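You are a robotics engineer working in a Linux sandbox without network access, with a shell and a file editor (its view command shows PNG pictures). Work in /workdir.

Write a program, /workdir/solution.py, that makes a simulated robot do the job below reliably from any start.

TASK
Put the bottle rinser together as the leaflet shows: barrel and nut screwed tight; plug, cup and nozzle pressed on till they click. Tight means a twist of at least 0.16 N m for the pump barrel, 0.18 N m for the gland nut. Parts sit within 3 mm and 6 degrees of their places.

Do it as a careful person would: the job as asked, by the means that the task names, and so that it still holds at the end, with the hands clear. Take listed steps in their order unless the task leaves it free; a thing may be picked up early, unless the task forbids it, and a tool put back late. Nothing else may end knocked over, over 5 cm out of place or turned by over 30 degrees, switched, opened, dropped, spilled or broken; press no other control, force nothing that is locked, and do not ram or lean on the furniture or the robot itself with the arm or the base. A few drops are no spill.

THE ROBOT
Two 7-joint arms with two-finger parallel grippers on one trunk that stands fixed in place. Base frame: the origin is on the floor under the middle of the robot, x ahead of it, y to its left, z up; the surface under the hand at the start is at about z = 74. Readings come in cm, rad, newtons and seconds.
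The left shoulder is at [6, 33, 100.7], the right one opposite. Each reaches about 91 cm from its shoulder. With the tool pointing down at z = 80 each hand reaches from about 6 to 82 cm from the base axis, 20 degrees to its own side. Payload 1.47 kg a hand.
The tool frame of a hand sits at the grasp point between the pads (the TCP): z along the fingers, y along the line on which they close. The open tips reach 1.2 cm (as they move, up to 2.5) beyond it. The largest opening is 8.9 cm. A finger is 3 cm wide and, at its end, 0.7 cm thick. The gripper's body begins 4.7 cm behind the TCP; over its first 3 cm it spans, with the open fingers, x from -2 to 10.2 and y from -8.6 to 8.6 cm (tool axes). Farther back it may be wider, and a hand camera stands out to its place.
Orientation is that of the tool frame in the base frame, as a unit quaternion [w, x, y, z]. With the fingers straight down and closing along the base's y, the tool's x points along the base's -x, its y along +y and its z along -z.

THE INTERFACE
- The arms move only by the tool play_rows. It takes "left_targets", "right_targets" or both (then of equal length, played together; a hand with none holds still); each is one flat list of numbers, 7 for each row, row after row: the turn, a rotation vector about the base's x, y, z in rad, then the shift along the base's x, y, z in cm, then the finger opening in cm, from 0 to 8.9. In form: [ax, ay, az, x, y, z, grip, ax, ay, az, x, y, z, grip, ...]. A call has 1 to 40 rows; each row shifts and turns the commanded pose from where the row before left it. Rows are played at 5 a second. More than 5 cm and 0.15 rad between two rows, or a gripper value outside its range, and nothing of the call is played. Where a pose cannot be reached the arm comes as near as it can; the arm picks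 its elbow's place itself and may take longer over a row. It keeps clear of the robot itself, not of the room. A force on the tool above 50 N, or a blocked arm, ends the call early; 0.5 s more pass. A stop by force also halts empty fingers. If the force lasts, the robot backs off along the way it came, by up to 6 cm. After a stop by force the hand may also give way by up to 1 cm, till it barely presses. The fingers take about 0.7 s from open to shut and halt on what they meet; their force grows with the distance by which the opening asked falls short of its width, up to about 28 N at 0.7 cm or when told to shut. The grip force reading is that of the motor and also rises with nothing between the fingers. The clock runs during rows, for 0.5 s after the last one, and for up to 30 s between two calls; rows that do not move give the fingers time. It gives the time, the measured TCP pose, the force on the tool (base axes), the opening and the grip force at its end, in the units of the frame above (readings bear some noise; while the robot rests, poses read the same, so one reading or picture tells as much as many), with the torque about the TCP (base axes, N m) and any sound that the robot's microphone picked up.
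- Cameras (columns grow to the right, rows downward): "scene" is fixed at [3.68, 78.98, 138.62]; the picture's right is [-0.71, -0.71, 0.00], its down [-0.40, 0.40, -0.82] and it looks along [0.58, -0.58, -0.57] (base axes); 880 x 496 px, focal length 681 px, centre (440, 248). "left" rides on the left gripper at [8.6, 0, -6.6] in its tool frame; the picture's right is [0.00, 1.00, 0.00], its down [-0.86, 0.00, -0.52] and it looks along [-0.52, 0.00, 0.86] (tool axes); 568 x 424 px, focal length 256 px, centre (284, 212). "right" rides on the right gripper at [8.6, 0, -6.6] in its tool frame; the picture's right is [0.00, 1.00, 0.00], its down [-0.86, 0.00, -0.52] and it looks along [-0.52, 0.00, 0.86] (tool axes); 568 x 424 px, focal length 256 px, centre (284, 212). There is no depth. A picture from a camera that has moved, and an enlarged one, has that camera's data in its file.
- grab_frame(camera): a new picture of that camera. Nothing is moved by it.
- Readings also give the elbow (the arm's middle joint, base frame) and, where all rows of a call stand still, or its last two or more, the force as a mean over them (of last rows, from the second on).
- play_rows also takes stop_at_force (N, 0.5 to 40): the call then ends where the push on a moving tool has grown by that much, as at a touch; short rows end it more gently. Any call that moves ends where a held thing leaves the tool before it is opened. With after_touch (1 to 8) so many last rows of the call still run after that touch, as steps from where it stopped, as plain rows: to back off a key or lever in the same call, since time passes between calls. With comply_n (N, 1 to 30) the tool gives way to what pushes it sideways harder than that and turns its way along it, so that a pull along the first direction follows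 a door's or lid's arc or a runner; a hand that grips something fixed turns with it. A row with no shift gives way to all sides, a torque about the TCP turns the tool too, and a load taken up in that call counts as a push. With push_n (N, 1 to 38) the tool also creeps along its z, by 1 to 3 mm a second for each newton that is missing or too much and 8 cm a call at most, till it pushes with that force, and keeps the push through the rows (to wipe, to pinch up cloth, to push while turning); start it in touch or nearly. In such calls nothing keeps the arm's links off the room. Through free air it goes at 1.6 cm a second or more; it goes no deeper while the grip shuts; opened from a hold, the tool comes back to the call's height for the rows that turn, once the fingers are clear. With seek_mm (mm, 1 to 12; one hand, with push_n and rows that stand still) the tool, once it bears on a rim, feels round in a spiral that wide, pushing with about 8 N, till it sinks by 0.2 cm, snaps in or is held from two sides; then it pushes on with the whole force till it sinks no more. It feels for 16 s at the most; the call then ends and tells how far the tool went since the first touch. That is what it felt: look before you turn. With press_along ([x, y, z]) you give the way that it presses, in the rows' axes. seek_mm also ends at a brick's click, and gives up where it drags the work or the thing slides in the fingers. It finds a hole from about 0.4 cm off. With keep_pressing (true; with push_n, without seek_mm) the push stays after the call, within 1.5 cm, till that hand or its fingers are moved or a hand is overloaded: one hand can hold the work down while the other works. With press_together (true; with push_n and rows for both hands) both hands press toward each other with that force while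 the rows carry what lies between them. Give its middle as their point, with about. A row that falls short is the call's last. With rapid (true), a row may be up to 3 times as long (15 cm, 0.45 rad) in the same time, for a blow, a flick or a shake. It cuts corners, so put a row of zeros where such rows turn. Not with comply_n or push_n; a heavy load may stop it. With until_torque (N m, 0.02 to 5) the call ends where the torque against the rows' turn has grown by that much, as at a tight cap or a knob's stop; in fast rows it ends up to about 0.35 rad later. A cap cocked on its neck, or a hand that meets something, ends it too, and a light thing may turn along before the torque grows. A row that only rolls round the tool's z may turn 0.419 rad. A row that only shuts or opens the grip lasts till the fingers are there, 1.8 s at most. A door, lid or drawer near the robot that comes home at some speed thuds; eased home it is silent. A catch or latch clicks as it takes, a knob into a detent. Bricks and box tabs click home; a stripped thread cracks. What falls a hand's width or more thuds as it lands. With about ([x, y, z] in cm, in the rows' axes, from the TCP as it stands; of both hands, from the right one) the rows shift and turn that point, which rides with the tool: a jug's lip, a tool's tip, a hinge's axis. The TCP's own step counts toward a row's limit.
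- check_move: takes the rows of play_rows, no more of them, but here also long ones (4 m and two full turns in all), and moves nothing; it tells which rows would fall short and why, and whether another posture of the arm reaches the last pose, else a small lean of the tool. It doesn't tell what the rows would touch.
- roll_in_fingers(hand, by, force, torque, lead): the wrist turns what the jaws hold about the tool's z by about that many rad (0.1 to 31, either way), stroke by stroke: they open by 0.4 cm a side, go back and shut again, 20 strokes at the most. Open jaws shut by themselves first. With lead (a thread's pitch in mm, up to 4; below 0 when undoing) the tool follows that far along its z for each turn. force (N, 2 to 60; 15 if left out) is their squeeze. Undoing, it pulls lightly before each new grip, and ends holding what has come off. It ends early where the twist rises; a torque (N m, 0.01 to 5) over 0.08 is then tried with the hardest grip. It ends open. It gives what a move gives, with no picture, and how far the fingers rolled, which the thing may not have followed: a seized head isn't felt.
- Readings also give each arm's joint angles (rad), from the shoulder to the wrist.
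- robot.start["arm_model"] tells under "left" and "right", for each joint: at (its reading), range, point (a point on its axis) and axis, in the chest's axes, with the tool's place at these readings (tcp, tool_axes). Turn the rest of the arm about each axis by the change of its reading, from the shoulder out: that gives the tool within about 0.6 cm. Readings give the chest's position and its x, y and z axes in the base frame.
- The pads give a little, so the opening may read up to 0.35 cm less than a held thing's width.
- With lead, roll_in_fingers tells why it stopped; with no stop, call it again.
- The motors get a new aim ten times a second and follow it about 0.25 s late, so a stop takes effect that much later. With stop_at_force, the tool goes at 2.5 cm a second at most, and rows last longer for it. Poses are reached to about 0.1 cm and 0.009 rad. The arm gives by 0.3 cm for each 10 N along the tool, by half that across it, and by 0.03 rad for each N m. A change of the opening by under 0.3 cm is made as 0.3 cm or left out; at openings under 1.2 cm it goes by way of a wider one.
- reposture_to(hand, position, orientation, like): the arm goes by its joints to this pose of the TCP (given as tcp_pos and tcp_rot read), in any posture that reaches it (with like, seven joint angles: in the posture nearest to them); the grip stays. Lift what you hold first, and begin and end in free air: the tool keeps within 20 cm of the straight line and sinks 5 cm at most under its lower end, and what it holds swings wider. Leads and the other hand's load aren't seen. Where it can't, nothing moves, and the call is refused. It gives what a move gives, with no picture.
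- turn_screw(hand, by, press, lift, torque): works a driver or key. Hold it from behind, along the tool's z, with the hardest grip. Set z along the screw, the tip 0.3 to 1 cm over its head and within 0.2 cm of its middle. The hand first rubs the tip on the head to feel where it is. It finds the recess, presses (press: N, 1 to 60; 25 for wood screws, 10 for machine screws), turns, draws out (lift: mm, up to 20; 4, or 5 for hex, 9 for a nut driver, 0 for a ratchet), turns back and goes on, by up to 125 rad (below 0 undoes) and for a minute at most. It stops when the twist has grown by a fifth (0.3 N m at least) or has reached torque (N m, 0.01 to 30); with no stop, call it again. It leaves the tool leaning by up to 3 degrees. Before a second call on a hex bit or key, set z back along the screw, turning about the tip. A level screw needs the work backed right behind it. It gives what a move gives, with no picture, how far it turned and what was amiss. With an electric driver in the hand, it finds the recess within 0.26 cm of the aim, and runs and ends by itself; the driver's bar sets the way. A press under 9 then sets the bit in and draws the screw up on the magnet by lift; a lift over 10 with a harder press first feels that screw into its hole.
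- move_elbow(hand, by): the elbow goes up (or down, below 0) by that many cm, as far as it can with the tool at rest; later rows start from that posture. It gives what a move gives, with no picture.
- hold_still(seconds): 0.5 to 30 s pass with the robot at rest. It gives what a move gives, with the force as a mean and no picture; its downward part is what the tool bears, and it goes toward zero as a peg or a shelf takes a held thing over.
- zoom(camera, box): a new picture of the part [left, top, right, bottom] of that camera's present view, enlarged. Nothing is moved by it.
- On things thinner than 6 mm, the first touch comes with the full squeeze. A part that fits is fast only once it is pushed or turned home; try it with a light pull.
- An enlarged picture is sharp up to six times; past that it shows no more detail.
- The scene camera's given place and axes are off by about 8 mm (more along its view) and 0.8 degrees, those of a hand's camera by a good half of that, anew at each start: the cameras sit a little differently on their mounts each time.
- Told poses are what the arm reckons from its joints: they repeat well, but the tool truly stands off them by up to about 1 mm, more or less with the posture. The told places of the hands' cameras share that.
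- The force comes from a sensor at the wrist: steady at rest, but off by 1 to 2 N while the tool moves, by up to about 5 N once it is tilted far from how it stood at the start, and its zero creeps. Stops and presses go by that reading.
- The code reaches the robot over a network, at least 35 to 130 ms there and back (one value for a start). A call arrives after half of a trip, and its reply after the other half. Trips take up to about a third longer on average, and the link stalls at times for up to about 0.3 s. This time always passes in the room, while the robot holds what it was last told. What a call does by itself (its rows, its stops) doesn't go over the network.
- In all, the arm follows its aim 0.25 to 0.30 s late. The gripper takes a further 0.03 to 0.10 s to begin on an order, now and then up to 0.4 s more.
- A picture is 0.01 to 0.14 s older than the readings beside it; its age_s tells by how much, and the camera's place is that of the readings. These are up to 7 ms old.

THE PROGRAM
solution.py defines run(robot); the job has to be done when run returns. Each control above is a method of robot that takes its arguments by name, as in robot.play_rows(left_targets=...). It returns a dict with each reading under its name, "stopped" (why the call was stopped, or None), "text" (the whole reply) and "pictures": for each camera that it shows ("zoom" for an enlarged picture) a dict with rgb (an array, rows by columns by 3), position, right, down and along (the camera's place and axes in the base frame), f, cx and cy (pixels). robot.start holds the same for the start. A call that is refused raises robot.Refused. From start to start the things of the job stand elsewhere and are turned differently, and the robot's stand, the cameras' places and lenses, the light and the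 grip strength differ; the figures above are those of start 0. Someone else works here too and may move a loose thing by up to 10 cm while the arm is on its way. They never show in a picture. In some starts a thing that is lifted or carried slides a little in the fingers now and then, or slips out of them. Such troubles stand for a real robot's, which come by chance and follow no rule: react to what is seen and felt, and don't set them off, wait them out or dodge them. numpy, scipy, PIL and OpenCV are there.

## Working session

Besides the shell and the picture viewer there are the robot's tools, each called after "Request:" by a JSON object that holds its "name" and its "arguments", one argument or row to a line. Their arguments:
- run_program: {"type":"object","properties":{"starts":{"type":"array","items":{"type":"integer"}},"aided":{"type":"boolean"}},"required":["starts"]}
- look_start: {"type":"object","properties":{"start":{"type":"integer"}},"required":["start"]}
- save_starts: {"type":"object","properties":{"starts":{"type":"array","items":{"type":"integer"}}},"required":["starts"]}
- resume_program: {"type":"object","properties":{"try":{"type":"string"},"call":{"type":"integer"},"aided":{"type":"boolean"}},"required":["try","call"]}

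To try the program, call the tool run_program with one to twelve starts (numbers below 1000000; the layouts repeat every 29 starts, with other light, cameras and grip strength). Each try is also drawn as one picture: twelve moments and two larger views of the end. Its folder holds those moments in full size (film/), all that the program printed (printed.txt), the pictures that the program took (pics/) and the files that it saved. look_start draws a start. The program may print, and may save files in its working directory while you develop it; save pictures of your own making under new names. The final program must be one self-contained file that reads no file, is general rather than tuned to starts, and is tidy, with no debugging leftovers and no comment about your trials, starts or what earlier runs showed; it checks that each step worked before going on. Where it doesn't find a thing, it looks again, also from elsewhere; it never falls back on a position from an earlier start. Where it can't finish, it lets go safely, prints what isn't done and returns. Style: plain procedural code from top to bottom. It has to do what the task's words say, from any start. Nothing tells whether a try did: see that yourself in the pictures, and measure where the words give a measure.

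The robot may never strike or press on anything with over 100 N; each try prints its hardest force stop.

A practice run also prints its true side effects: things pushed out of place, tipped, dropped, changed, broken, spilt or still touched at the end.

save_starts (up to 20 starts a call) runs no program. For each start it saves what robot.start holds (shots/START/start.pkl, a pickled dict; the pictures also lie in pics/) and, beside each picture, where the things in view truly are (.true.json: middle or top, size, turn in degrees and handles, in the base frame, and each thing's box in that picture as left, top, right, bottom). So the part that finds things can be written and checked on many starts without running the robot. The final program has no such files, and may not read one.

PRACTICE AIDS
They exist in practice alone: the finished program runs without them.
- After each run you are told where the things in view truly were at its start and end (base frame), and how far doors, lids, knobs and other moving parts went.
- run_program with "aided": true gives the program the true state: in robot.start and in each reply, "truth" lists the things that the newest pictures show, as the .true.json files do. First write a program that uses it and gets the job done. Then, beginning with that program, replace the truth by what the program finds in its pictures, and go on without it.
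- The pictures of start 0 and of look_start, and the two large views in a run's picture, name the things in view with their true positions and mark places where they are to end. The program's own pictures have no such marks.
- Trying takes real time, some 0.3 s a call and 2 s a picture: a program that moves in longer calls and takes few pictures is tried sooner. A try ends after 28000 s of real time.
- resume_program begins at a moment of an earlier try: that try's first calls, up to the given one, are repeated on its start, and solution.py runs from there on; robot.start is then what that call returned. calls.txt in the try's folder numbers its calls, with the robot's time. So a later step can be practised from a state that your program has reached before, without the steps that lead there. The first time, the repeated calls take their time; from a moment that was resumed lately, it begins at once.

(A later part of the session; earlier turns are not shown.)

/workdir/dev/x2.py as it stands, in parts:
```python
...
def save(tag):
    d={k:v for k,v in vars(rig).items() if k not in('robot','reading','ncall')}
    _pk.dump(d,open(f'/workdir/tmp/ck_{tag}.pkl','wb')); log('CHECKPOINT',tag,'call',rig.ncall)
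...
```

View /workdir/runs/055_start89/film.png

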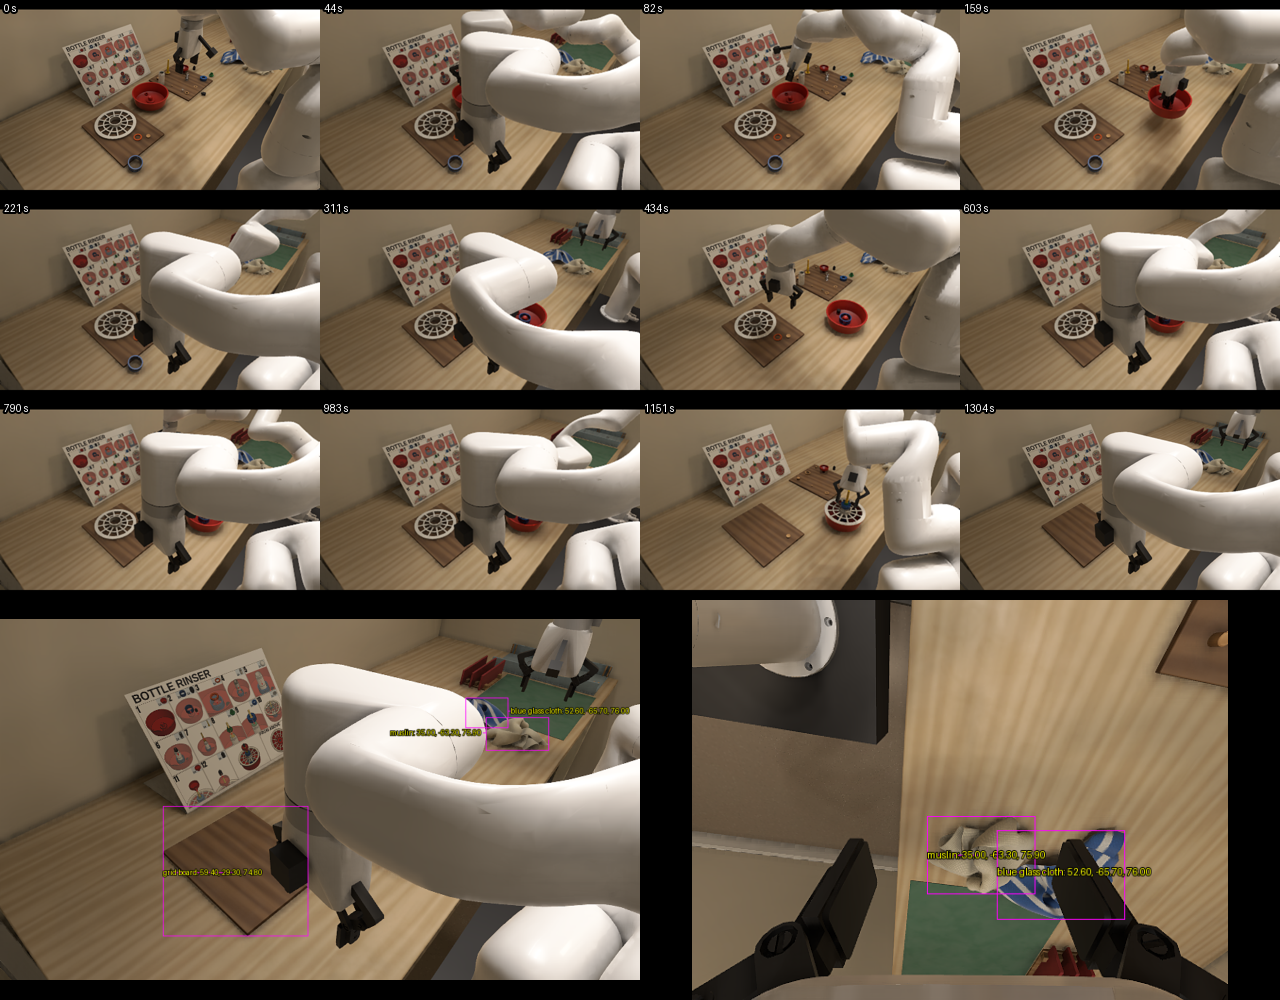

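```bash
cd /workdir && cat tmp/sheet.py; for s in 88 89 91; do echo == $s; ls runs/055_start$s; ls runs/055_start$s/pics | wc -l; ls runs/055_start$s/pics | tail -4; done; head -5 runs/055_start91/calls.txt; grep -n -i -E "left the tool|thud|crack|click" runs/055_start91/calls.txt | cut -c1-260 | head -30
```

```text
import sys; exec(open('/workdir/dev/lib.py').read())
run,a,b=sys.argv[1],int(sys.argv[2]),int(sys.argv[3]); 
Z=[(n,f) for n,f in zoom_files(run).items() if a<=n<=b]
if len(sys.argv)>4: Z=Z[::int(sys.argv[4])]
Z=Z[:30]; c=6; r=(len(Z)+c-1)//c; S=np.zeros((r*238,c*318,3),np.uint8)
for k,(n,f) in enumerate(Z):
    im=np.array(Image.open(f+'.png').convert('RGB').resize((318,238))); cv2.putText(im,str(n),(4,18),0,0.6,(255,255,0),2)
    S[k//c*238:k//c*238+238,k%c*318:k%c*318+318]=im
Image.fromarray(S).save('/workdir/tmp/a.png')
== 88
calls.txt
film
film.png
pics
printed.txt
solution.py
382
913_zoom.json
913_zoom.png
914_zoom.json
914_zoom.png
== 89
calls.txt
film
film.png
pics
printed.txt
solution.py
392
935_zoom.json
935_zoom.png
936_zoom.json
936_zoom.png
== 91
calls.txt
film
film.png
pics
printed.txt
solution.py
466
998_zoom.json
998_zoom.png
999_zoom.json
999_zoom.png
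1 1.7 s reposture_to
2 4.6 s reposture_to
3 7.2 s play_rows
4 8.3 s hold_still
5 8.3 s zoom
```

```bash
cd /workdir && cat > tmp/ends.py <<'E'
import glob, os, sys, numpy as np, cv2
from PIL import Image
rows=[]
for s in range(87,97):
    fs=sorted(glob.glob(f'runs/055_start{s}/pics/*_zoom.png'), key=lambda f:int(os.path.basename(f).split('_')[0]))
    im=np.array(Image.open(fs[-1]).convert('RGB').resize((454,339))); cv2.putText(im,str(s),(4,22),0,0.8,(255,255,0),2); rows.append(im)
rows+= [np.zeros_like(rows[0])]*2
Image.fromarray(np.vstack([np.hstack(rows[i:i+4]) for i in (0,4,8)])).save('tmp/ends.png')
E
python3 tmp/ends.py; python3 tmp/sheet.py 055_start89 690 800; cat runs/055_start91/printed.txt; grep -n "def \|left the tool\|stopped" src/h_job.py | head -60
```

```text
the left hand was stopped: stopped in row 12 (left hand): the held thing left the tool; the commanded pose is now the measured one
the right hand was stopped: stopped in row 7 (right hand): the held thing left the tool; the commanded pose is now the measured one
The rinser is together.
17:def fitted_pose(name):
21:def over_seat(name, height):
25:def stack_top():
29:def align(hand, goal, point, within=0.03):
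41:def fitting_pose(hand, name):
53:    def turning(tool):
62:def see_guide(hand, name):
77:def hover(hand, name):
91:def has_caught(hand, name):
105:def enter(hand, name, aside):
113:    if not move(hand, goal, 0.5, stop_at_force=4)["stopped"]:
121:def put_on(name, pressed=False):
132:def count_as_fitted(name):
137:def leave(hand):
144:def unfit(name, why):
151:def inspect(name, guesses):
170:def seat_guesses(name, *heights):
174:def is_seated(name, pose):
186:def lay_in(name):
194:def point_fingers(opening, tips, yaws):
206:def lay_in_seal(name):
229:def look_down_barrel():
237:def drop_in(name):
246:def shows_in_bore(view, name):
250:    def colours(radii, height):
268:def downward(hand):
273:def press(hand, name):
289:def press_on(name):
313:def orbit(hand, name, angle, lead=0.0):
320:def twist_on(hand, name):
326:def tighten(hand, name):
344:def turning_pose(hand, name):
352:def see_screwed(hand, name):
367:def screw_on(name):
383:        if move(hand, tool, 0.5, stop_at_force=5)["stopped"]:
393:            stopped = play(hand, orbit(hand, name, -4, LEAD), until_torque=0.08)["stopped"]
394:            stalls = stalls + 1 if stopped else 0
405:def begin(robot):
424:def get_ready():
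438:def find_drain(views):
449:def set_up_bowl(name):
472:def note_fall(hand):
482:def free_hands():
506:def persist(step, *arguments):
521:def run(robot):
```

View /workdir/tmp/ends.png

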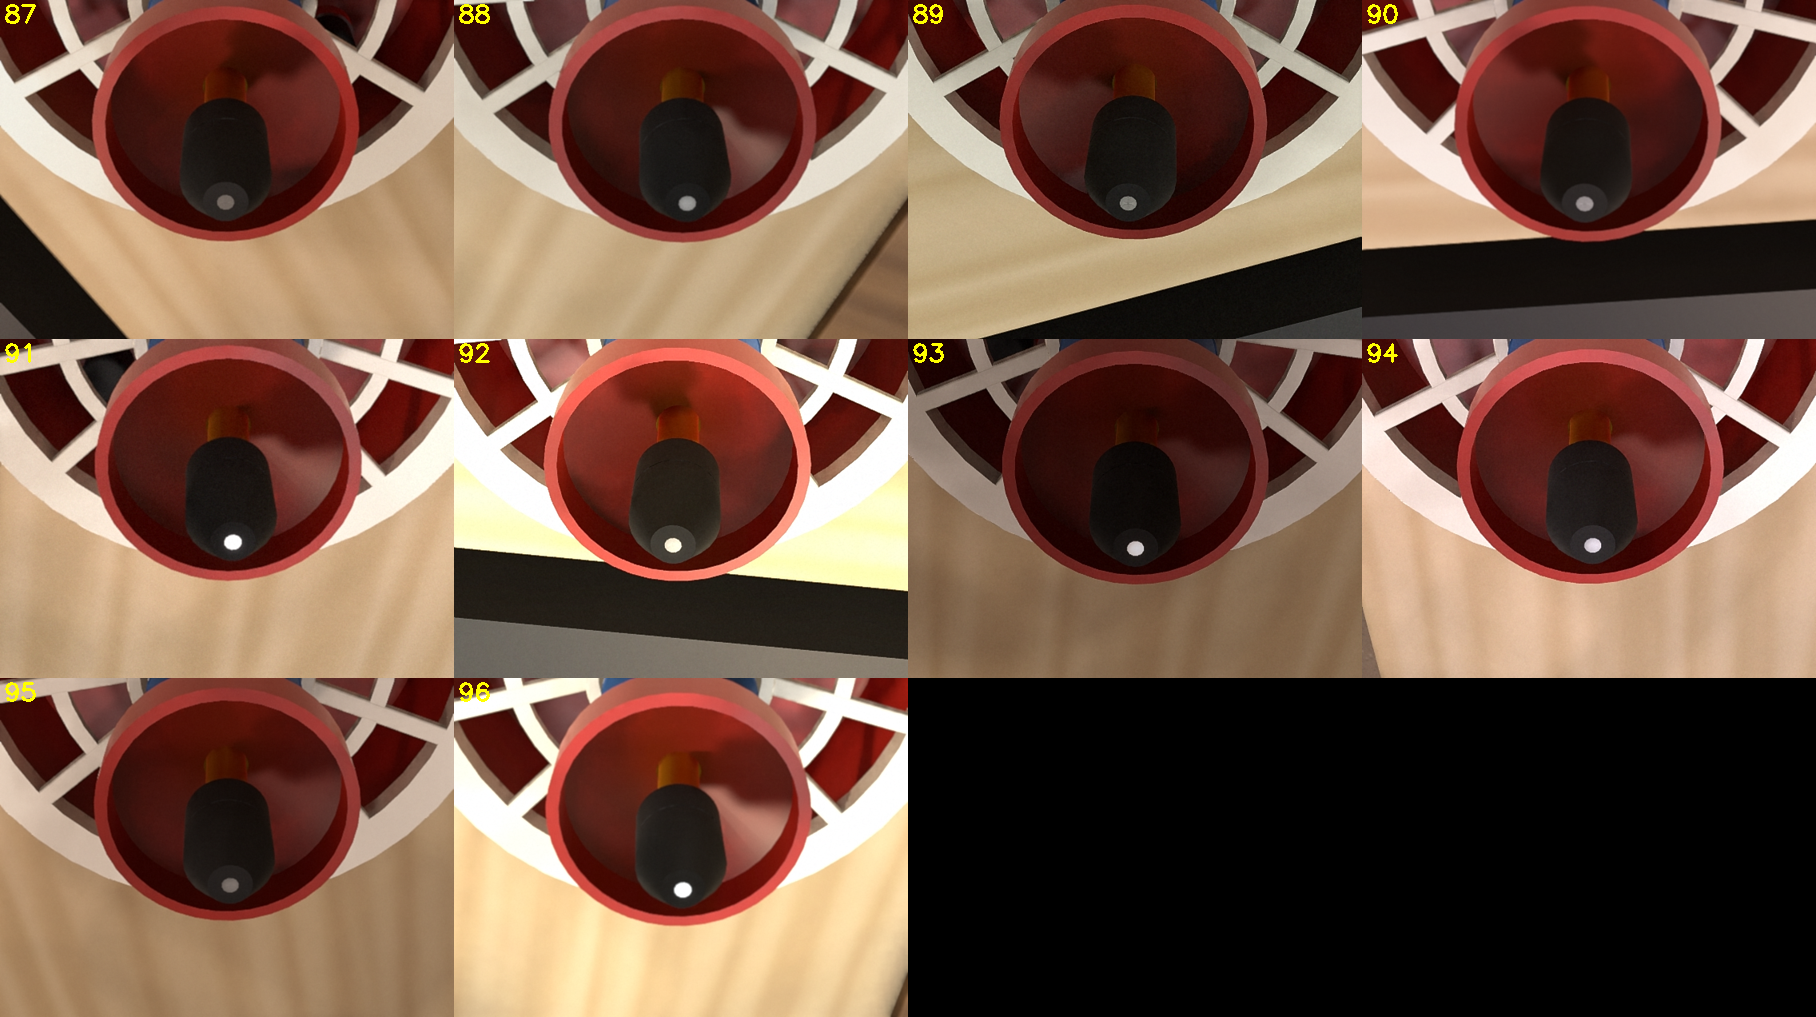

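View /workdir/tmp/a.png

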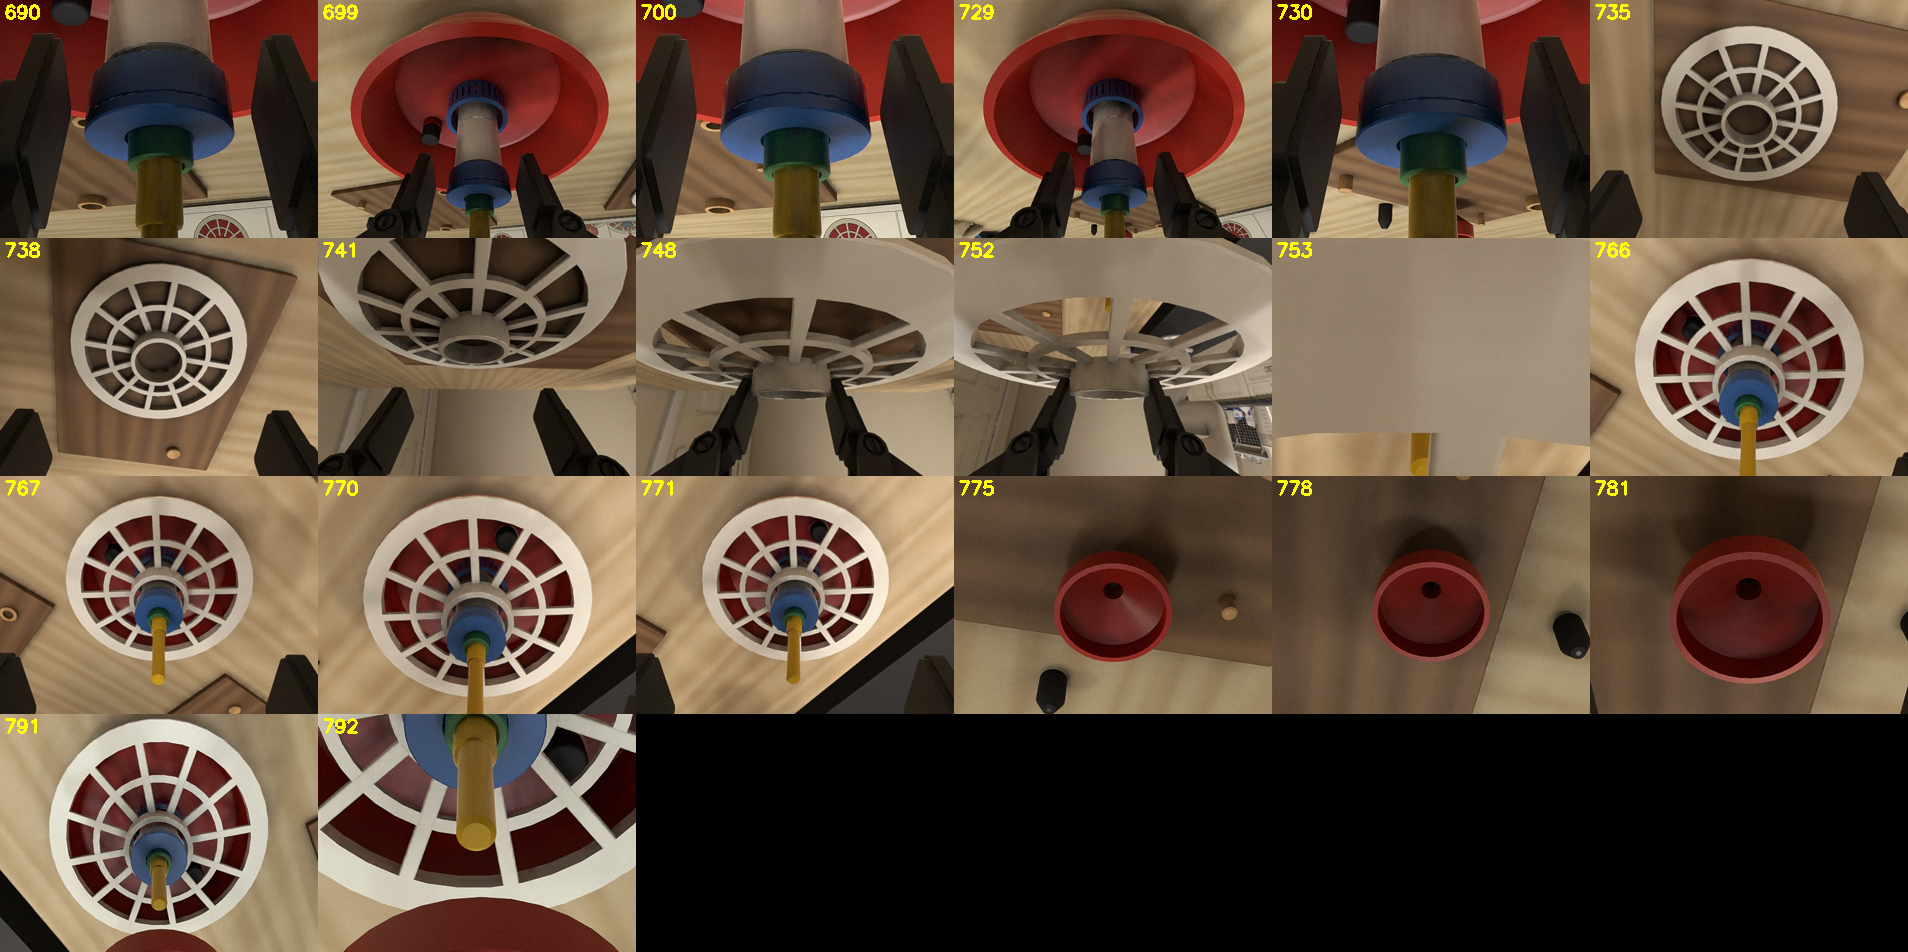

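Request:
{"name": "run_program", "arguments": {
  "starts": [97,98,99,100,101,102,103,104,105,106],
  "aided": false
}}

```text
start 97: the program ran to its end; ended at 1448 s after 986 calls; force stops 0; side effects: none; picture: runs/056_start97/film.png
truly, at the start (base frame, cm): rinser bowl middle [62.5, 6.7, 77.0], turned 103.0 degrees; strainer ring middle [44.9, 36.3, 75.2], turned 151.0 degrees; seal ring middle [53.2, 26.5, 75.2], turned 90.0 degrees; valve ball middle [60.2, -35.5, 74.7], turned 160.0 degrees; spring middle [59.2, -9.4, 77.2], turned -67.0 degrees; plunger middle [73.5, -19.0, 79.7], turned 90.0 degrees; guide bush middle [58.7, -16.8, 76.1], turned -169.0 degrees; drip grid middle [68.5, 31.5, 76.2], turned 90.0 degrees; drain plug middle [52.7, -18.8, 76.3], turned -175.0 degrees; pump barrel middle [77.0, -8.4, 78.7], turned -175.0 degrees; gland nut middle [65.8, -32.2, 75.6], turned 129.0 degrees; bottle cup middle [77.2, -28.6, 76.8], turned -35.0 degrees; spray nozzle middle [62.4, -22.4, 76.3], turned -89.0 degrees; pump board middle [63.5, -19.0, 75.2], turned -90.0 degrees
truly, at the end (base frame, cm): rinser bowl middle [35.7, 0.2, 77.0], turned -7.0 degrees; strainer ring middle [35.8, 0.2, 76.0], turned -14.0 degrees; seal ring middle [35.7, 0.2, 75.6], turned -34.0 degrees; valve ball middle [35.8, 0.1, 77.5], turned 151.0 degrees; spring middle [35.8, 0.2, 79.4], turned -83.0 degrees; plunger middle [35.7, 0.2, 86.4], turned -32.0 degrees; guide bush middle [35.7, 0.2, 83.9], turned -163.0 degrees; drip grid middle [35.7, 0.3, 80.7], turned -13.0 degrees; drain plug middle [40.4, -2.3, 76.0], turned 134.0 degrees; pump barrel middle [35.7, 0.2, 79.7], turned 170.0 degrees; gland nut middle [35.7, 0.2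, 83.3], turned -171.0 degrees; bottle cup middle [35.7, 0.2, 88.3], turned 23.0 degrees; spray nozzle middle [35.8, 0.3, 91.5], turned -43.0 degrees; muslin middle [35.0, -63.3, 75.9], its own corners [[25.5, -67.3, 74.1], [29.8, -60.0, 74.1], [40.3, -60.8, 74.1], [34.4, -70.4, 74.2]], 23% lying open; blue glass cloth middle [52.6, -65.7, 76.0], its own corners [[52.3, -66.0, 74.1], [57.0, -54.0, 75.8], [57.8, -58.5, 77.1], [42.7, -71.3, 74.1]], 22% lying open
the right hand was stopped: stopped in row 10 (right hand): the held thing left the tool; the commanded pose is now the measured one
the plunger is not held as it should be
The rinser is together.

start 98: the program ran to its end; ended at 1394 s after 920 calls; force stops 0; side effects: none; picture: runs/056_start98/film.png
truly, at the start (base frame, cm): rinser bowl middle [70.8, 19.0, 77.0], turned -86.0 degrees; strainer ring middle [53.4, 52.1, 76.1], turned 47.0 degrees; seal ring middle [64.4, 37.7, 75.2], turned 43.0 degrees; valve ball middle [57.2, -15.4, 75.7], turned -179.0 degrees; spring middle [63.6, -9.8, 77.2], turned 167.0 degrees; plunger middle [78.6, -9.2, 79.7], turned 89.0 degrees; guide bush middle [68.7, -4.8, 76.1], turned -5.0 degrees; drip grid middle [72.9, 52.9, 76.2], turned -171.0 degrees; drain plug middle [62.3, -2.4, 76.2], turned -168.0 degrees; pump barrel middle [62.7, 8.4, 75.7], turned -179.0 degrees; gland nut middle [55.9, -23.8, 74.8], turned 29.0 degrees; bottle cup middle [80.4, -3.1, 76.8], turned 169.0 degrees; spray nozzle middle [67.8, -20.2, 76.3], turned -93.0 degrees; pump board middle [68.6, -9.0, 75.2], turned -91.0 degrees
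truly, at the end (base frame, cm): rinser bowl middle [36.7, -0.1, 77.0], turned -159.0 degrees; strainer ring middle [36.8, -0.1, 76.0], turned -106.0 degrees; seal ring middle [36.8, -0.1, 75.6], turned -72.0 degrees; valve ball middle [36.7, 0.0, 77.5], turned -113.0 degrees; spring middle [36.8, -0.1, 79.4], turned 156.0 degrees; plunger middle [36.7, -0.1, 86.4], turned 93.0 degrees; guide bush middle [36.7, -0.1, 83.9], turned -44.0 degrees; drip grid middle [36.7, -0.1, 80.7], turned -2.0 degrees; drain plug middle [31.3, 0.0, 76.0], turned -130.0 degrees; pump barrel middle [36.7, -0.1, 79.7], turned 80.0 degrees; gland nut middle [36.7, -0.1, 83.3], turned 2.0 degrees; bottle cup middle [36.7, -0.1, 88.3], turned 142.0 degrees; spray nozzle middle [36.7, -0.1, 91.5], turned -48.0 degrees; muslin middle [40.0, -53.3, 75.9], its own corners [[30.5, -57.3, 74.1], [34.8, -50.0, 74.1], [45.3, -50.9, 74.1], [39.4, -60.4, 74.2]], 23% lying open; blue glass cloth middle [57.5, -55.7, 76.0], its own corners [[57.3, -56.0, 74.1], [61.9, -44.0, 75.8], [62.7, -48.5, 77.1], [47.7, -61.3, 74.1]], 22% lying open
the left hand was stopped: stopped in row 25 (left hand): the held thing left the tool; the commanded pose is now the measured one
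The rinser is together.

start 99: the program ran to its end; ended at 1366 s after 919 calls; force stops 0; side effects: none; picture: runs/056_start99/film.png
truly, at the start (base frame, cm): rinser bowl middle [56.5, 17.7, 77.0], turned 179.0 degrees; strainer ring middle [48.5, 52.7, 75.8], turned 53.0 degrees; seal ring middle [55.3, 32.5, 75.2], turned -59.0 degrees; valve ball middle [59.4, -10.7, 75.7], turned 130.0 degrees; spring middle [47.0, -11.0, 75.0], turned -85.0 degrees; plunger middle [73.5, -9.0, 79.7], turned 90.0 degrees; guide bush middle [65.6, -6.1, 76.1], turned -17.0 degrees; drip grid middle [68.0, 48.9, 76.2], turned -95.0 degrees; drain plug middle [54.6, -5.1, 76.2], turned -60.0 degrees; pump barrel middle [72.7, -4.3, 78.7], turned -53.0 degrees; gland nut middle [61.2, -19.4, 75.8], turned -123.0 degrees; bottle cup middle [78.5, -18.2, 75.8], turned -44.0 degrees; spray nozzle middle [51.3, -16.7, 76.3], turned 86.0 degrees; pump board middle [63.5, -9.0, 75.2], turned -90.0 degrees; grid board middle [64.0, 41.5, 74.8], turned -90.0 degrees
truly, at the end (base frame, cm): rinser bowl middle [35.1, 8.9, 77.0], turned 136.0 degrees; strainer ring middle [35.2, 8.9, 76.0], turned -68.0 degrees; seal ring middle [35.1, 8.8, 75.6], turned -113.0 degrees; valve ball middle [35.0, 8.9, 77.5], turned 163.0 degrees; spring middle [35.0, 8.9, 79.4], turned 53.0 degrees; plunger middle [35.1, 8.9, 86.4], turned 117.0 degrees; guide bush middle [35.1, 8.9, 83.9], turned -27.0 degrees; drip grid middle [35.2, 8.8, 80.7], turned -71.0 degrees; drain plug middle [32.9, 13.8, 76.0], turned -93.0 degrees; pump barrel middle [35.1, 8.9, 79.7], turned 35.0 degrees; gland nut middle [35.1, 8.9, 83.3], turned -131.0 degrees; bottle cup middle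 [35.1, 8.9, 88.3], turned -6.0 degrees; spray nozzle middle [35.2, 8.9, 91.5], turned 146.0 degrees; muslin middle [35.0, -53.3, 75.9], its own corners [[25.5, -57.3, 74.1], [29.8, -50.0, 74.1], [40.3, -50.8, 74.1], [34.4, -60.4, 74.2]], 23% lying open; blue glass cloth middle [52.6, -55.7, 76.0], its own corners [[52.3, -56.0, 74.1], [57.0, -44.0, 75.8], [57.8, -48.5, 77.1], [42.7, -61.3, 74.1]], 22% lying open; grid board middle [64.0, 41.5, 74.8], turned -90.0 degrees
the strainer is no longer where it was
The rinser is together.

start 100: the program ran to its end; ended at 958 s after 630 calls; force stops 0; side effects: none; picture: runs/056_start100/film.png
truly, at the start (base frame, cm): rinser bowl middle [68.7, 8.0, 77.0], turned -4.0 degrees; strainer ring middle [50.5, 42.4, 75.9], turned -132.0 degrees; seal ring middle [49.7, 25.3, 75.2], turned -116.0 degrees; valve ball middle [55.4, -26.3, 75.7], turned -87.0 degrees; spring middle [54.2, -23.0, 77.2], turned -74.0 degrees; plunger middle [73.5, -19.0, 79.7], turned 90.0 degrees; guide bush middle [65.5, -13.5, 76.1], turned 20.0 degrees; drip grid middle [68.6, 40.3, 76.2], turned 104.0 degrees; drain plug middle [55.2, -10.8, 76.2], turned 71.0 degrees; pump barrel middle [67.8, -25.4, 78.7], turned 106.0 degrees; gland nut middle [65.5, -32.1, 75.6], turned 89.0 degrees; bottle cup middle [79.1, -32.8, 75.8], turned -149.0 degrees; spray nozzle middle [59.9, -8.1, 76.3], turned -89.0 degrees; pump board middle [63.5, -19.0, 75.2], turned -90.0 degrees
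truly, at the end (base frame, cm): rinser bowl middle [36.8, 0.7, 77.0], turned -52.0 degrees; strainer ring middle [36.8, 0.7, 76.0], turned 163.0 degrees; seal ring middle [36.8, 0.8, 75.6], turned -152.0 degrees; valve ball middle [55.4, -26.3, 75.7], turned -87.0 degrees; spring middle [54.2, -23.0, 77.2], turned -74.0 degrees; plunger middle [73.5, -19.0, 79.7], turned 90.0 degrees; guide bush middle [65.5, -13.5, 76.1], turned 20.0 degrees; drip grid middle [68.6, 40.3, 76.2], turned 104.0 degrees; drain plug middle [38.4, -4.4, 76.0], turned 154.0 degrees; pump barrel middle [36.8, 0.7, 79.7], turned 123.0 degrees; gland nut middle [65.5, -32.1, 75.6], turned 89.0 degrees; bottle cup middle [79.1, -32.8, 75.8], turned -149.0 degrees; spray nozzle middle [59.9, -8.1, 76.3], turned -89.0 degrees; muslin middle [35.0, -63.3, 75.9], its own corners [[25.5, -67.3, 74.1], [29.8, -60.0, 74.1], [40.3, -60.8, 74.1], [34.4, -70.4, 74.2]], 23% lying open; blue glass cloth middle [52.6, -65.7, 76.0], its own corners [[52.3, -66.0, 74.1], [57.0, -54.0, 75.8], [57.8, -58.5, 77.1], [42.7, -71.3, 74.1]], 22% lying open
the fingers can't get at the ball
the fingers can't get at the ball
the fingers can't get at the ball
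the fingers can't get at the ball
the fingers can't get at the ball
the fingers can't get at the ball
the fingers can't get at the ball
the fingers can't get at the ball
the fingers can't get at the ball
the fingers can't get at the ball
Not fitted: ball, spring, plunger, bush, nut, grid, cup, nozzle

start 101: the program ran to its end; ended at 1380 s after 980 calls; force stops 0; side effects: none; picture: runs/056_start101/film.png
truly, at the start (base frame, cm): rinser bowl middle [65.8, 18.3, 77.0], turned 93.0 degrees; strainer ring middle [55.2, 53.9, 76.0], turned 38.0 degrees; seal ring middle [64.9, 35.0, 75.2], turned -63.0 degrees; valve ball middle [60.8, -18.1, 75.7], turned -52.0 degrees; spring middle [69.7, 2.2, 77.2], turned 5.0 degrees; plunger middle [78.5, -9.0, 79.7], turned 90.0 degrees; guide bush middle [60.2, -13.3, 76.1], turned -69.0 degrees; drip grid middle [75.8, 52.0, 76.2], turned -85.0 degrees; drain plug middle [64.7, -6.7, 76.2], turned -98.0 degrees; pump barrel middle [63.5, 3.3, 78.7], turned -61.0 degrees; gland nut middle [53.9, -15.3, 75.6], turned 103.0 degrees; bottle cup middle [75.5, 1.8, 76.8], turned -102.0 degrees; spray nozzle middle [62.9, -22.8, 75.3], turned 140.0 degrees; muslin middle [40.0, -53.3, 75.9], its own corners [[30.5, -57.3, 74.1], [34.8, -50.0, 74.1], [45.3, -50.8, 74.1], [39.4, -60.4, 74.2]], 23% lying open; pump board middle [68.5, -9.0, 75.2], turned -90.0 degrees
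truly, at the end (base frame, cm): rinser bowl middle [36.2, 0.0, 77.0], turned 28.0 degrees; strainer ring middle [36.3, 0.0, 76.0], turned -68.0 degrees; seal ring middle [36.2, 0.0, 75.6], turned -173.0 degrees; valve ball middle [36.2, 0.1, 77.5], turned -117.0 degrees; spring middle [36.3, 0.0, 79.4], turned -60.0 degrees; plunger middle [36.2, 0.0, 86.4], turned 93.0 degrees; guide bush middle [36.2, 0.0, 83.9], turned -59.0 degrees; drip grid middle [36.1, -0.1, 80.7], turned 154.0 degrees; drain plug middle [41.5, 0.6, 76.0], turned -122.0 degrees; pump barrel middle [36.2, 0.0, 79.7], turned -147.0 degrees; gland nut middle [36.2, 0.0, 83.3], turned 102.0 degrees; bottle cup middle [36.2, 0.0, 88.3], turned -118.0 degrees; spray nozzle middle [36.2, 0.1, 91.5], turned 129.0 degrees; muslin middle [40.0, -53.3, 75.9], its own corners [[30.5, -57.3, 74.1], [34.8, -50.0, 74.1], [45.3, -50.8, 74.1], [39.4, -60.4, 74.2]], 23% lying open; blue glass cloth middle [57.6, -55.7, 76.0], its own corners [[57.3, -56.0, 74.1], [62.0, -44.0, 75.8], [62.8, -48.5, 77.1], [47.7, -61.3, 74.1]], 22% lying open
the left hand was stopped: stopped in row 8 (left hand): the held thing left the tool; the commanded pose is now the measured one
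the left hand was stopped: stopped in row 6 (left hand): the held thing left the tool; the commanded pose is now the measured one
The rinser is together.

start 102: the program ran to its end; ended at 1418 s after 930 calls; force stops 0; side effects: none; picture: runs/056_start102/film.png
truly, at the start (base frame, cm): rinser bowl middle [72.3, 17.0, 77.0], turned -83.0 degrees; strainer ring middle [53.7, 48.6, 76.2], turned 146.0 degrees; seal ring middle [54.0, 38.3, 75.2], turned 126.0 degrees; valve ball middle [67.3, -9.1, 75.7], turned -132.0 degrees; spring middle [61.9, -9.9, 77.2], turned 180.0 degrees; plunger middle [78.5, -9.0, 79.7], turned 90.0 degrees; guide bush middle [64.6, -22.7, 75.5], turned -102.0 degrees; drip grid middle [71.5, 40.5, 76.2], turned 87.0 degrees; drain plug middle [57.2, -13.1, 76.2], turned 54.0 degrees; pump barrel middle [73.0, -7.9, 78.7], turned -41.0 degrees; gland nut middle [69.0, -15.0, 75.8], turned -172.0 degrees; bottle cup middle [75.0, 1.8, 76.8], turned 77.0 degrees; spray nozzle middle [62.4, -1.5, 76.3], turned -161.0 degrees; pump board middle [68.5, -9.0, 75.2], turned -90.0 degrees; blue glass cloth middle [57.6, -55.7, 76.0], its own corners [[57.3, -56.0, 74.1], [62.0, -44.0, 75.8], [62.8, -48.5, 77.1], [47.7, -61.3, 74.1]], 22% lying open; muslin middle [40.0, -53.3, 75.9], its own corners [[30.5, -57.3, 74.1], [34.8, -50.0, 74.1], [45.3, -50.8, 74.1], [39.4, -60.4, 74.2]], 23% lying open
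truly, at the end (base frame, cm): rinser bowl middle [37.8, 1.1, 77.0], turned -117.0 degrees; strainer ring middle [37.9, 1.1, 76.0], turned 33.0 degrees; seal ring middle [37.9, 1.2, 75.6], turned 72.0 degrees; spring middle [37.8, 1.1, 79.4], turned -171.0 degrees; plunger middle [37.8, 1.1, 86.4], turned 115.0 degrees; guide bush middle [37.8, 1.1, 83.9], turned -29.0 degrees; drip grid middle [37.6, 1.2, 80.7], turned -79.0 degrees; drain plug middle [33.7, -2.4, 76.0], turned 69.0 degrees; gland nut middle [37.8, 1.1, 83.3], turned -159.0 degrees; bottle cup middle [37.8, 1.1, 88.3], turned 62.0 degrees; spray nozzle middle [37.8, 1.1, 91.4], turned -176.0 degrees; muslin middle [40.0, -53.3, 75.9], its own corners [[30.5, -57.3, 74.1], [34.8, -50.0, 74.1], [45.3, -50.8, 74.1], [39.4, -60.4, 74.2]], 23% lying open; blue glass cloth middle [57.6, -55.7, 76.0], its own corners [[57.3, -56.0, 74.1], [62.0, -44.0, 75.8], [62.8, -48.5, 77.1], [47.7, -61.3, 74.1]], 22% lying open
The rinser is together.

start 103: the program ran to its end; ended at 1453 s after 933 calls; force stops 0; side effects: none; picture: runs/056_start103/film.png
truly, at the start (base frame, cm): rinser bowl middle [61.5, 18.3, 77.0], turned -2.0 degrees; strainer ring middle [47.1, 50.1, 75.7], turned -103.0 degrees; seal ring middle [50.6, 35.4, 75.2], turned -160.0 degrees; valve ball middle [52.2, -23.9, 74.7], turned -129.0 degrees; spring middle [59.9, -2.7, 77.2], turned 13.0 degrees; plunger middle [73.5, -9.0, 79.7], turned 90.0 degrees; guide bush middle [58.3, -23.3, 75.1], turned -25.0 degrees; drip grid middle [68.9, 50.5, 76.2], turned 164.0 degrees; drain plug middle [58.1, -11.8, 76.2], turned -101.0 degrees; pump barrel middle [70.4, 7.5, 75.7], turned 171.0 degrees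; gland nut middle [57.2, 1.9, 75.8], turned 1.0 degrees; bottle cup middle [68.1, -12.8, 76.8], turned -91.0 degrees; spray nozzle middle [57.3, -16.2, 76.3], turned 47.0 degrees; pump board middle [63.5, -9.0, 75.2], turned -90.0 degrees; muslin middle [35.0, -53.3, 75.9], its own corners [[25.5, -57.3, 74.1], [29.8, -50.0, 74.1], [40.3, -50.8, 74.1], [34.4, -60.4, 74.2]], 23% lying open
truly, at the end (base frame, cm): rinser bowl middle [34.7, 8.2, 77.0], turned -45.0 degrees; strainer ring middle [34.8, 8.2, 76.0], turned 136.0 degrees; seal ring middle [34.7, 8.2, 75.6], turned 154.0 degrees; valve ball middle [34.8, 8.2, 77.5], turned -101.0 degrees; spring middle [34.8, 8.2, 79.4], turned 42.0 degrees; plunger middle [34.7, 8.2, 86.4], turned 118.0 degrees; guide bush middle [34.7, 8.2, 83.9], turned 18.0 degrees; drip grid middle [34.6, 8.3, 80.7], turned 176.0 degrees; drain plug middle [36.9, 3.3, 76.0], turned -11.0 degrees; pump barrel middle [34.7, 8.2, 79.7], turned 7.0 degrees; gland nut middle [34.7, 8.2, 83.3], turned 10.0 degrees; bottle cup middle [34.7, 8.2, 88.3], turned -47.0 degrees; spray nozzle middle [34.8, 8.2, 91.5], turned 98.0 degrees; muslin middle [35.0, -53.3, 75.9], its own corners [[25.5, -57.3, 74.1], [29.8, -50.0, 74.1], [40.3, -50.8, 74.1], [34.4, -60.4, 74.2]], 23% lying open; blue glass cloth middle [52.6, -55.7, 76.0], its own corners [[52.3, -56.0, 74.1], [57.0, -44.0, 75.8], [57.8, -48.5, 77.1], [42.7, -61.3, 74.1]], 22% lying open; grid board middle [64.0, 41.5, 74.8], turned -90.0 degrees
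the left hand was stopped: stopped in row 13 (left hand): the held thing left the tool; the commanded pose is now the measured one
the nut is no longer where it was
The rinser is together.

start 104: the program ran to its end; ended at 1538 s after 1096 calls; force stops 0; side effects: none; picture: runs/056_start104/film.png
truly, at the start (base frame, cm): rinser bowl middle [63.3, 7.9, 77.0], turned -83.0 degrees; strainer ring middle [48.8, 37.2, 76.2], turned 3.0 degrees; seal ring middle [52.4, 21.9, 75.2], turned 3.0 degrees; valve ball middle [50.1, -20.6, 75.7], turned -55.0 degrees; spring middle [56.5, -23.8, 77.2], turned -86.0 degrees; plunger middle [74.0, -18.7, 79.7], turned 89.0 degrees; guide bush middle [51.9, -28.0, 76.1], turned 176.0 degrees; drip grid middle [68.0, 32.7, 76.2], turned 93.0 degrees; drain plug middle [52.3, -34.1, 75.2], turned 103.0 degrees; pump barrel middle [55.4, -1.8, 75.7], turned 4.0 degrees; gland nut middle [64.4, -33.6, 74.8], turned 145.0 degrees; bottle cup middle [80.9, -30.8, 75.8], turned 141.0 degrees; spray nozzle middle [58.8, -29.7, 76.3], turned -28.0 degrees; pump board middle [64.0, -18.5, 75.2], turned -91.0 degrees; grid board middle [63.5, 32.4, 74.8], turned -87.0 degrees; muslin middle [35.0, -63.3, 75.9], its own corners [[25.5, -67.3, 74.1], [29.8, -60.0, 74.1], [40.3, -60.8, 74.1], [34.4, -70.4, 74.2]], 23% lying open
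truly, at the end (base frame, cm): rinser bowl middle [35.6, -1.1, 77.0], turned -142.0 degrees; strainer ring middle [35.7, -1.1, 76.0], turned -107.0 degrees; seal ring middle [35.6, -1.1, 75.6], turned -53.0 degrees; valve ball middle [35.5, -1.1, 77.5], turned -65.0 degrees; spring middle [35.6, -1.1, 79.4], turned -80.0 degrees; plunger middle [35.6, -1.0, 86.4], turned 103.0 degrees; guide bush middle [35.5, -1.1, 83.9], turned 154.0 degrees; drip grid middle [35.6, -1.1, 80.7], turned -19.0 degrees; drain plug middle [30.4, -2.5, 76.0], turned 122.0 degrees; pump barrel middle [35.6, -1.1, 79.7], turned 157.0 degrees; gland nut middle [35.6, -1.1, 83.3], turned 73.0 degrees; bottle cup middle [35.6, -1.0, 88.3], turned 58.0 degrees; spray nozzle middle [35.6, -1.0, 91.4], turned 17.0 degrees; muslin middle [35.0, -63.3, 75.9], its own corners [[25.5, -67.3, 74.1], [29.8, -60.0, 74.1], [40.3, -60.8, 74.1], [34.4, -70.4, 74.2]], 23% lying open; blue glass cloth middle [52.6, -65.7, 76.0], its own corners [[52.3, -66.0, 74.1], [57.0, -54.0, 75.8], [57.8, -58.5, 77.1], [42.7, -71.3, 74.1]], 22% lying open; grid board middle [63.5, 32.4, 74.8], turned -87.0 degrees
the cup won't go in
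the cup won't go in
The rinser is together.

start 105: the program ran to its end; ended at 1253 s after 860 calls; force stops 0; side effects: none; picture: runs/056_start105/film.png
truly, at the start (base frame, cm): rinser bowl middle [63.0, 2.8, 77.0], turned -169.0 degrees; strainer ring middle [43.0, 32.8, 75.2], turned -26.0 degrees; seal ring middle [48.8, 19.9, 75.2], turned -163.0 degrees; valve ball middle [53.6, -26.7, 75.7], turned 2.0 degrees; spring middle [56.3, -37.5, 76.2], turned 154.0 degrees; plunger middle [72.9, -24.2, 79.7], turned 88.0 degrees; guide bush middle [49.9, -30.5, 76.1], turned -123.0 degrees; drip grid middle [65.9, 30.2, 76.2], turned 91.0 degrees; drain plug middle [64.1, -23.3, 76.2], turned -16.0 degrees; pump barrel middle [67.1, -18.6, 78.7], turned -142.0 degrees; gland nut middle [63.2, -38.4, 75.3], turned 114.0 degrees; bottle cup middle [75.0, -35.7, 76.8], turned 156.0 degrees; spray nozzle middle [59.0, -21.8, 76.3], turned -9.0 degrees; pump board middle [62.9, -23.8, 75.2], turned -92.0 degrees
truly, at the end (base frame, cm): rinser bowl middle [37.5, 0.7, 77.0], turned 159.0 degrees; strainer ring middle [37.6, 0.6, 76.0], turned -104.0 degrees; seal ring middle [37.6, 0.7, 75.6], turned -178.0 degrees; valve ball middle [37.4, 0.7, 77.5], turned -71.0 degrees; spring middle [37.5, 0.6, 79.4], turned -168.0 degrees; plunger middle [37.6, 0.7, 86.4], turned 128.0 degrees; guide bush middle [37.6, 0.8, 83.9], turned -90.0 degrees; drip grid middle [37.5, 0.7, 80.7], turned 104.0 degrees; drain plug middle [33.5, 4.4, 76.1], turned -76.0 degrees; pump barrel middle [37.5, 0.7, 79.7], turned -130.0 degrees; gland nut middle [37.5, 0.7, 83.3], turned -169.0 degrees; bottle cup middle [37.6, 0.7, 88.3], turned -147.0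 degrees; spray nozzle middle [37.6, 0.8, 91.4], turned 37.0 degrees; muslin middle [35.0, -68.3, 75.9], its own corners [[25.5, -72.3, 74.1], [29.8, -65.0, 74.1], [40.3, -65.8, 74.1], [34.4, -75.4, 74.2]], 23% lying open; grid board middle [61.4, 30.1, 74.8], turned -88.0 degrees; blue glass cloth middle [52.6, -70.7, 76.0], its own corners [[52.3, -71.0, 74.1], [57.0, -59.0, 75.8], [57.8, -63.5, 77.1], [42.7, -76.3, 74.1]], 22% lying open
The rinser is together.

start 106: the program ran to its end; ended at 1290 s after 901 calls; force stops 0; side effects: none; picture: runs/056_start106/film.png
truly, at the start (base frame, cm): rinser bowl middle [56.7, 16.6, 77.0], turned 77.0 degrees; strainer ring middle [48.6, 55.0, 75.2], turned -76.0 degrees; seal ring middle [53.9, 33.8, 75.2], turned -107.0 degrees; valve ball middle [61.5, -14.2, 75.7], turned 170.0 degrees; spring middle [64.0, -25.9, 76.2], turned 37.0 degrees; plunger middle [73.5, -9.0, 79.7], turned 90.0 degrees; guide bush middle [58.1, -10.2, 76.1], turned -175.0 degrees; drip grid middle [68.5, 41.5, 76.2], turned 90.0 degrees; drain plug middle [60.3, -24.6, 75.2], turned -1.0 degrees; pump barrel middle [71.6, -4.5, 78.7], turned -161.0 degrees; gland nut middle [55.9, -2.9, 75.8], turned 80.0 degrees; bottle cup middle [76.5, -18.2, 76.8], turned 108.0 degrees; spray nozzle middle [56.5, -18.7, 76.3], turned 147.0 degrees; pump board middle [63.5, -9.0, 75.2], turned -90.0 degrees
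truly, at the end (base frame, cm): rinser bowl middle [35.9, 8.8, 77.0], turned 38.0 degrees; strainer ring middle [35.9, 8.8, 76.0], turned 151.0 degrees; seal ring middle [35.9, 8.9, 75.6], turned -167.0 degrees; valve ball middle [36.0, 8.8, 77.5], turned 177.0 degrees; spring middle [36.0, 8.9, 79.4], turned 52.0 degrees; plunger middle [35.9, 8.9, 86.4], turned 105.0 degrees; guide bush middle [35.9, 8.9, 83.9], turned -176.0 degrees; drip grid middle [35.9, 8.9, 80.7], turned 105.0 degrees; drain plug middle [41.1, 10.3, 76.0], turned 6.0 degrees; pump barrel middle [35.9, 8.8, 79.7], turned -101.0 degrees; gland nut middle [35.9, 8.8, 83.3], turned 69.0 degrees; bottle cup middle [35.9, 8.9, 88.3], turned 166.0 degrees; spray nozzle middle [35.9, 8.9, 91.4], turned -164.0 degrees; muslin middle [35.0, -53.3, 75.9], its own corners [[25.5, -57.3, 74.1], [29.8, -50.0, 74.1], [40.3, -50.8, 74.1], [34.4, -60.4, 74.2]], 23% lying open; blue glass cloth middle [52.6, -55.7, 76.0], its own corners [[52.3, -56.0, 74.1], [57.0, -44.0, 75.8], [57.8, -48.5, 77.1], [42.7, -61.3, 74.1]], 22% lying open; grid board middle [64.0, 41.5, 74.8], turned -90.0 degrees
The rinser is together.
```

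```bash
cd /workdir && python3 tmp/sheet.py 055_start88 660 730
```

```text
(no output)
```

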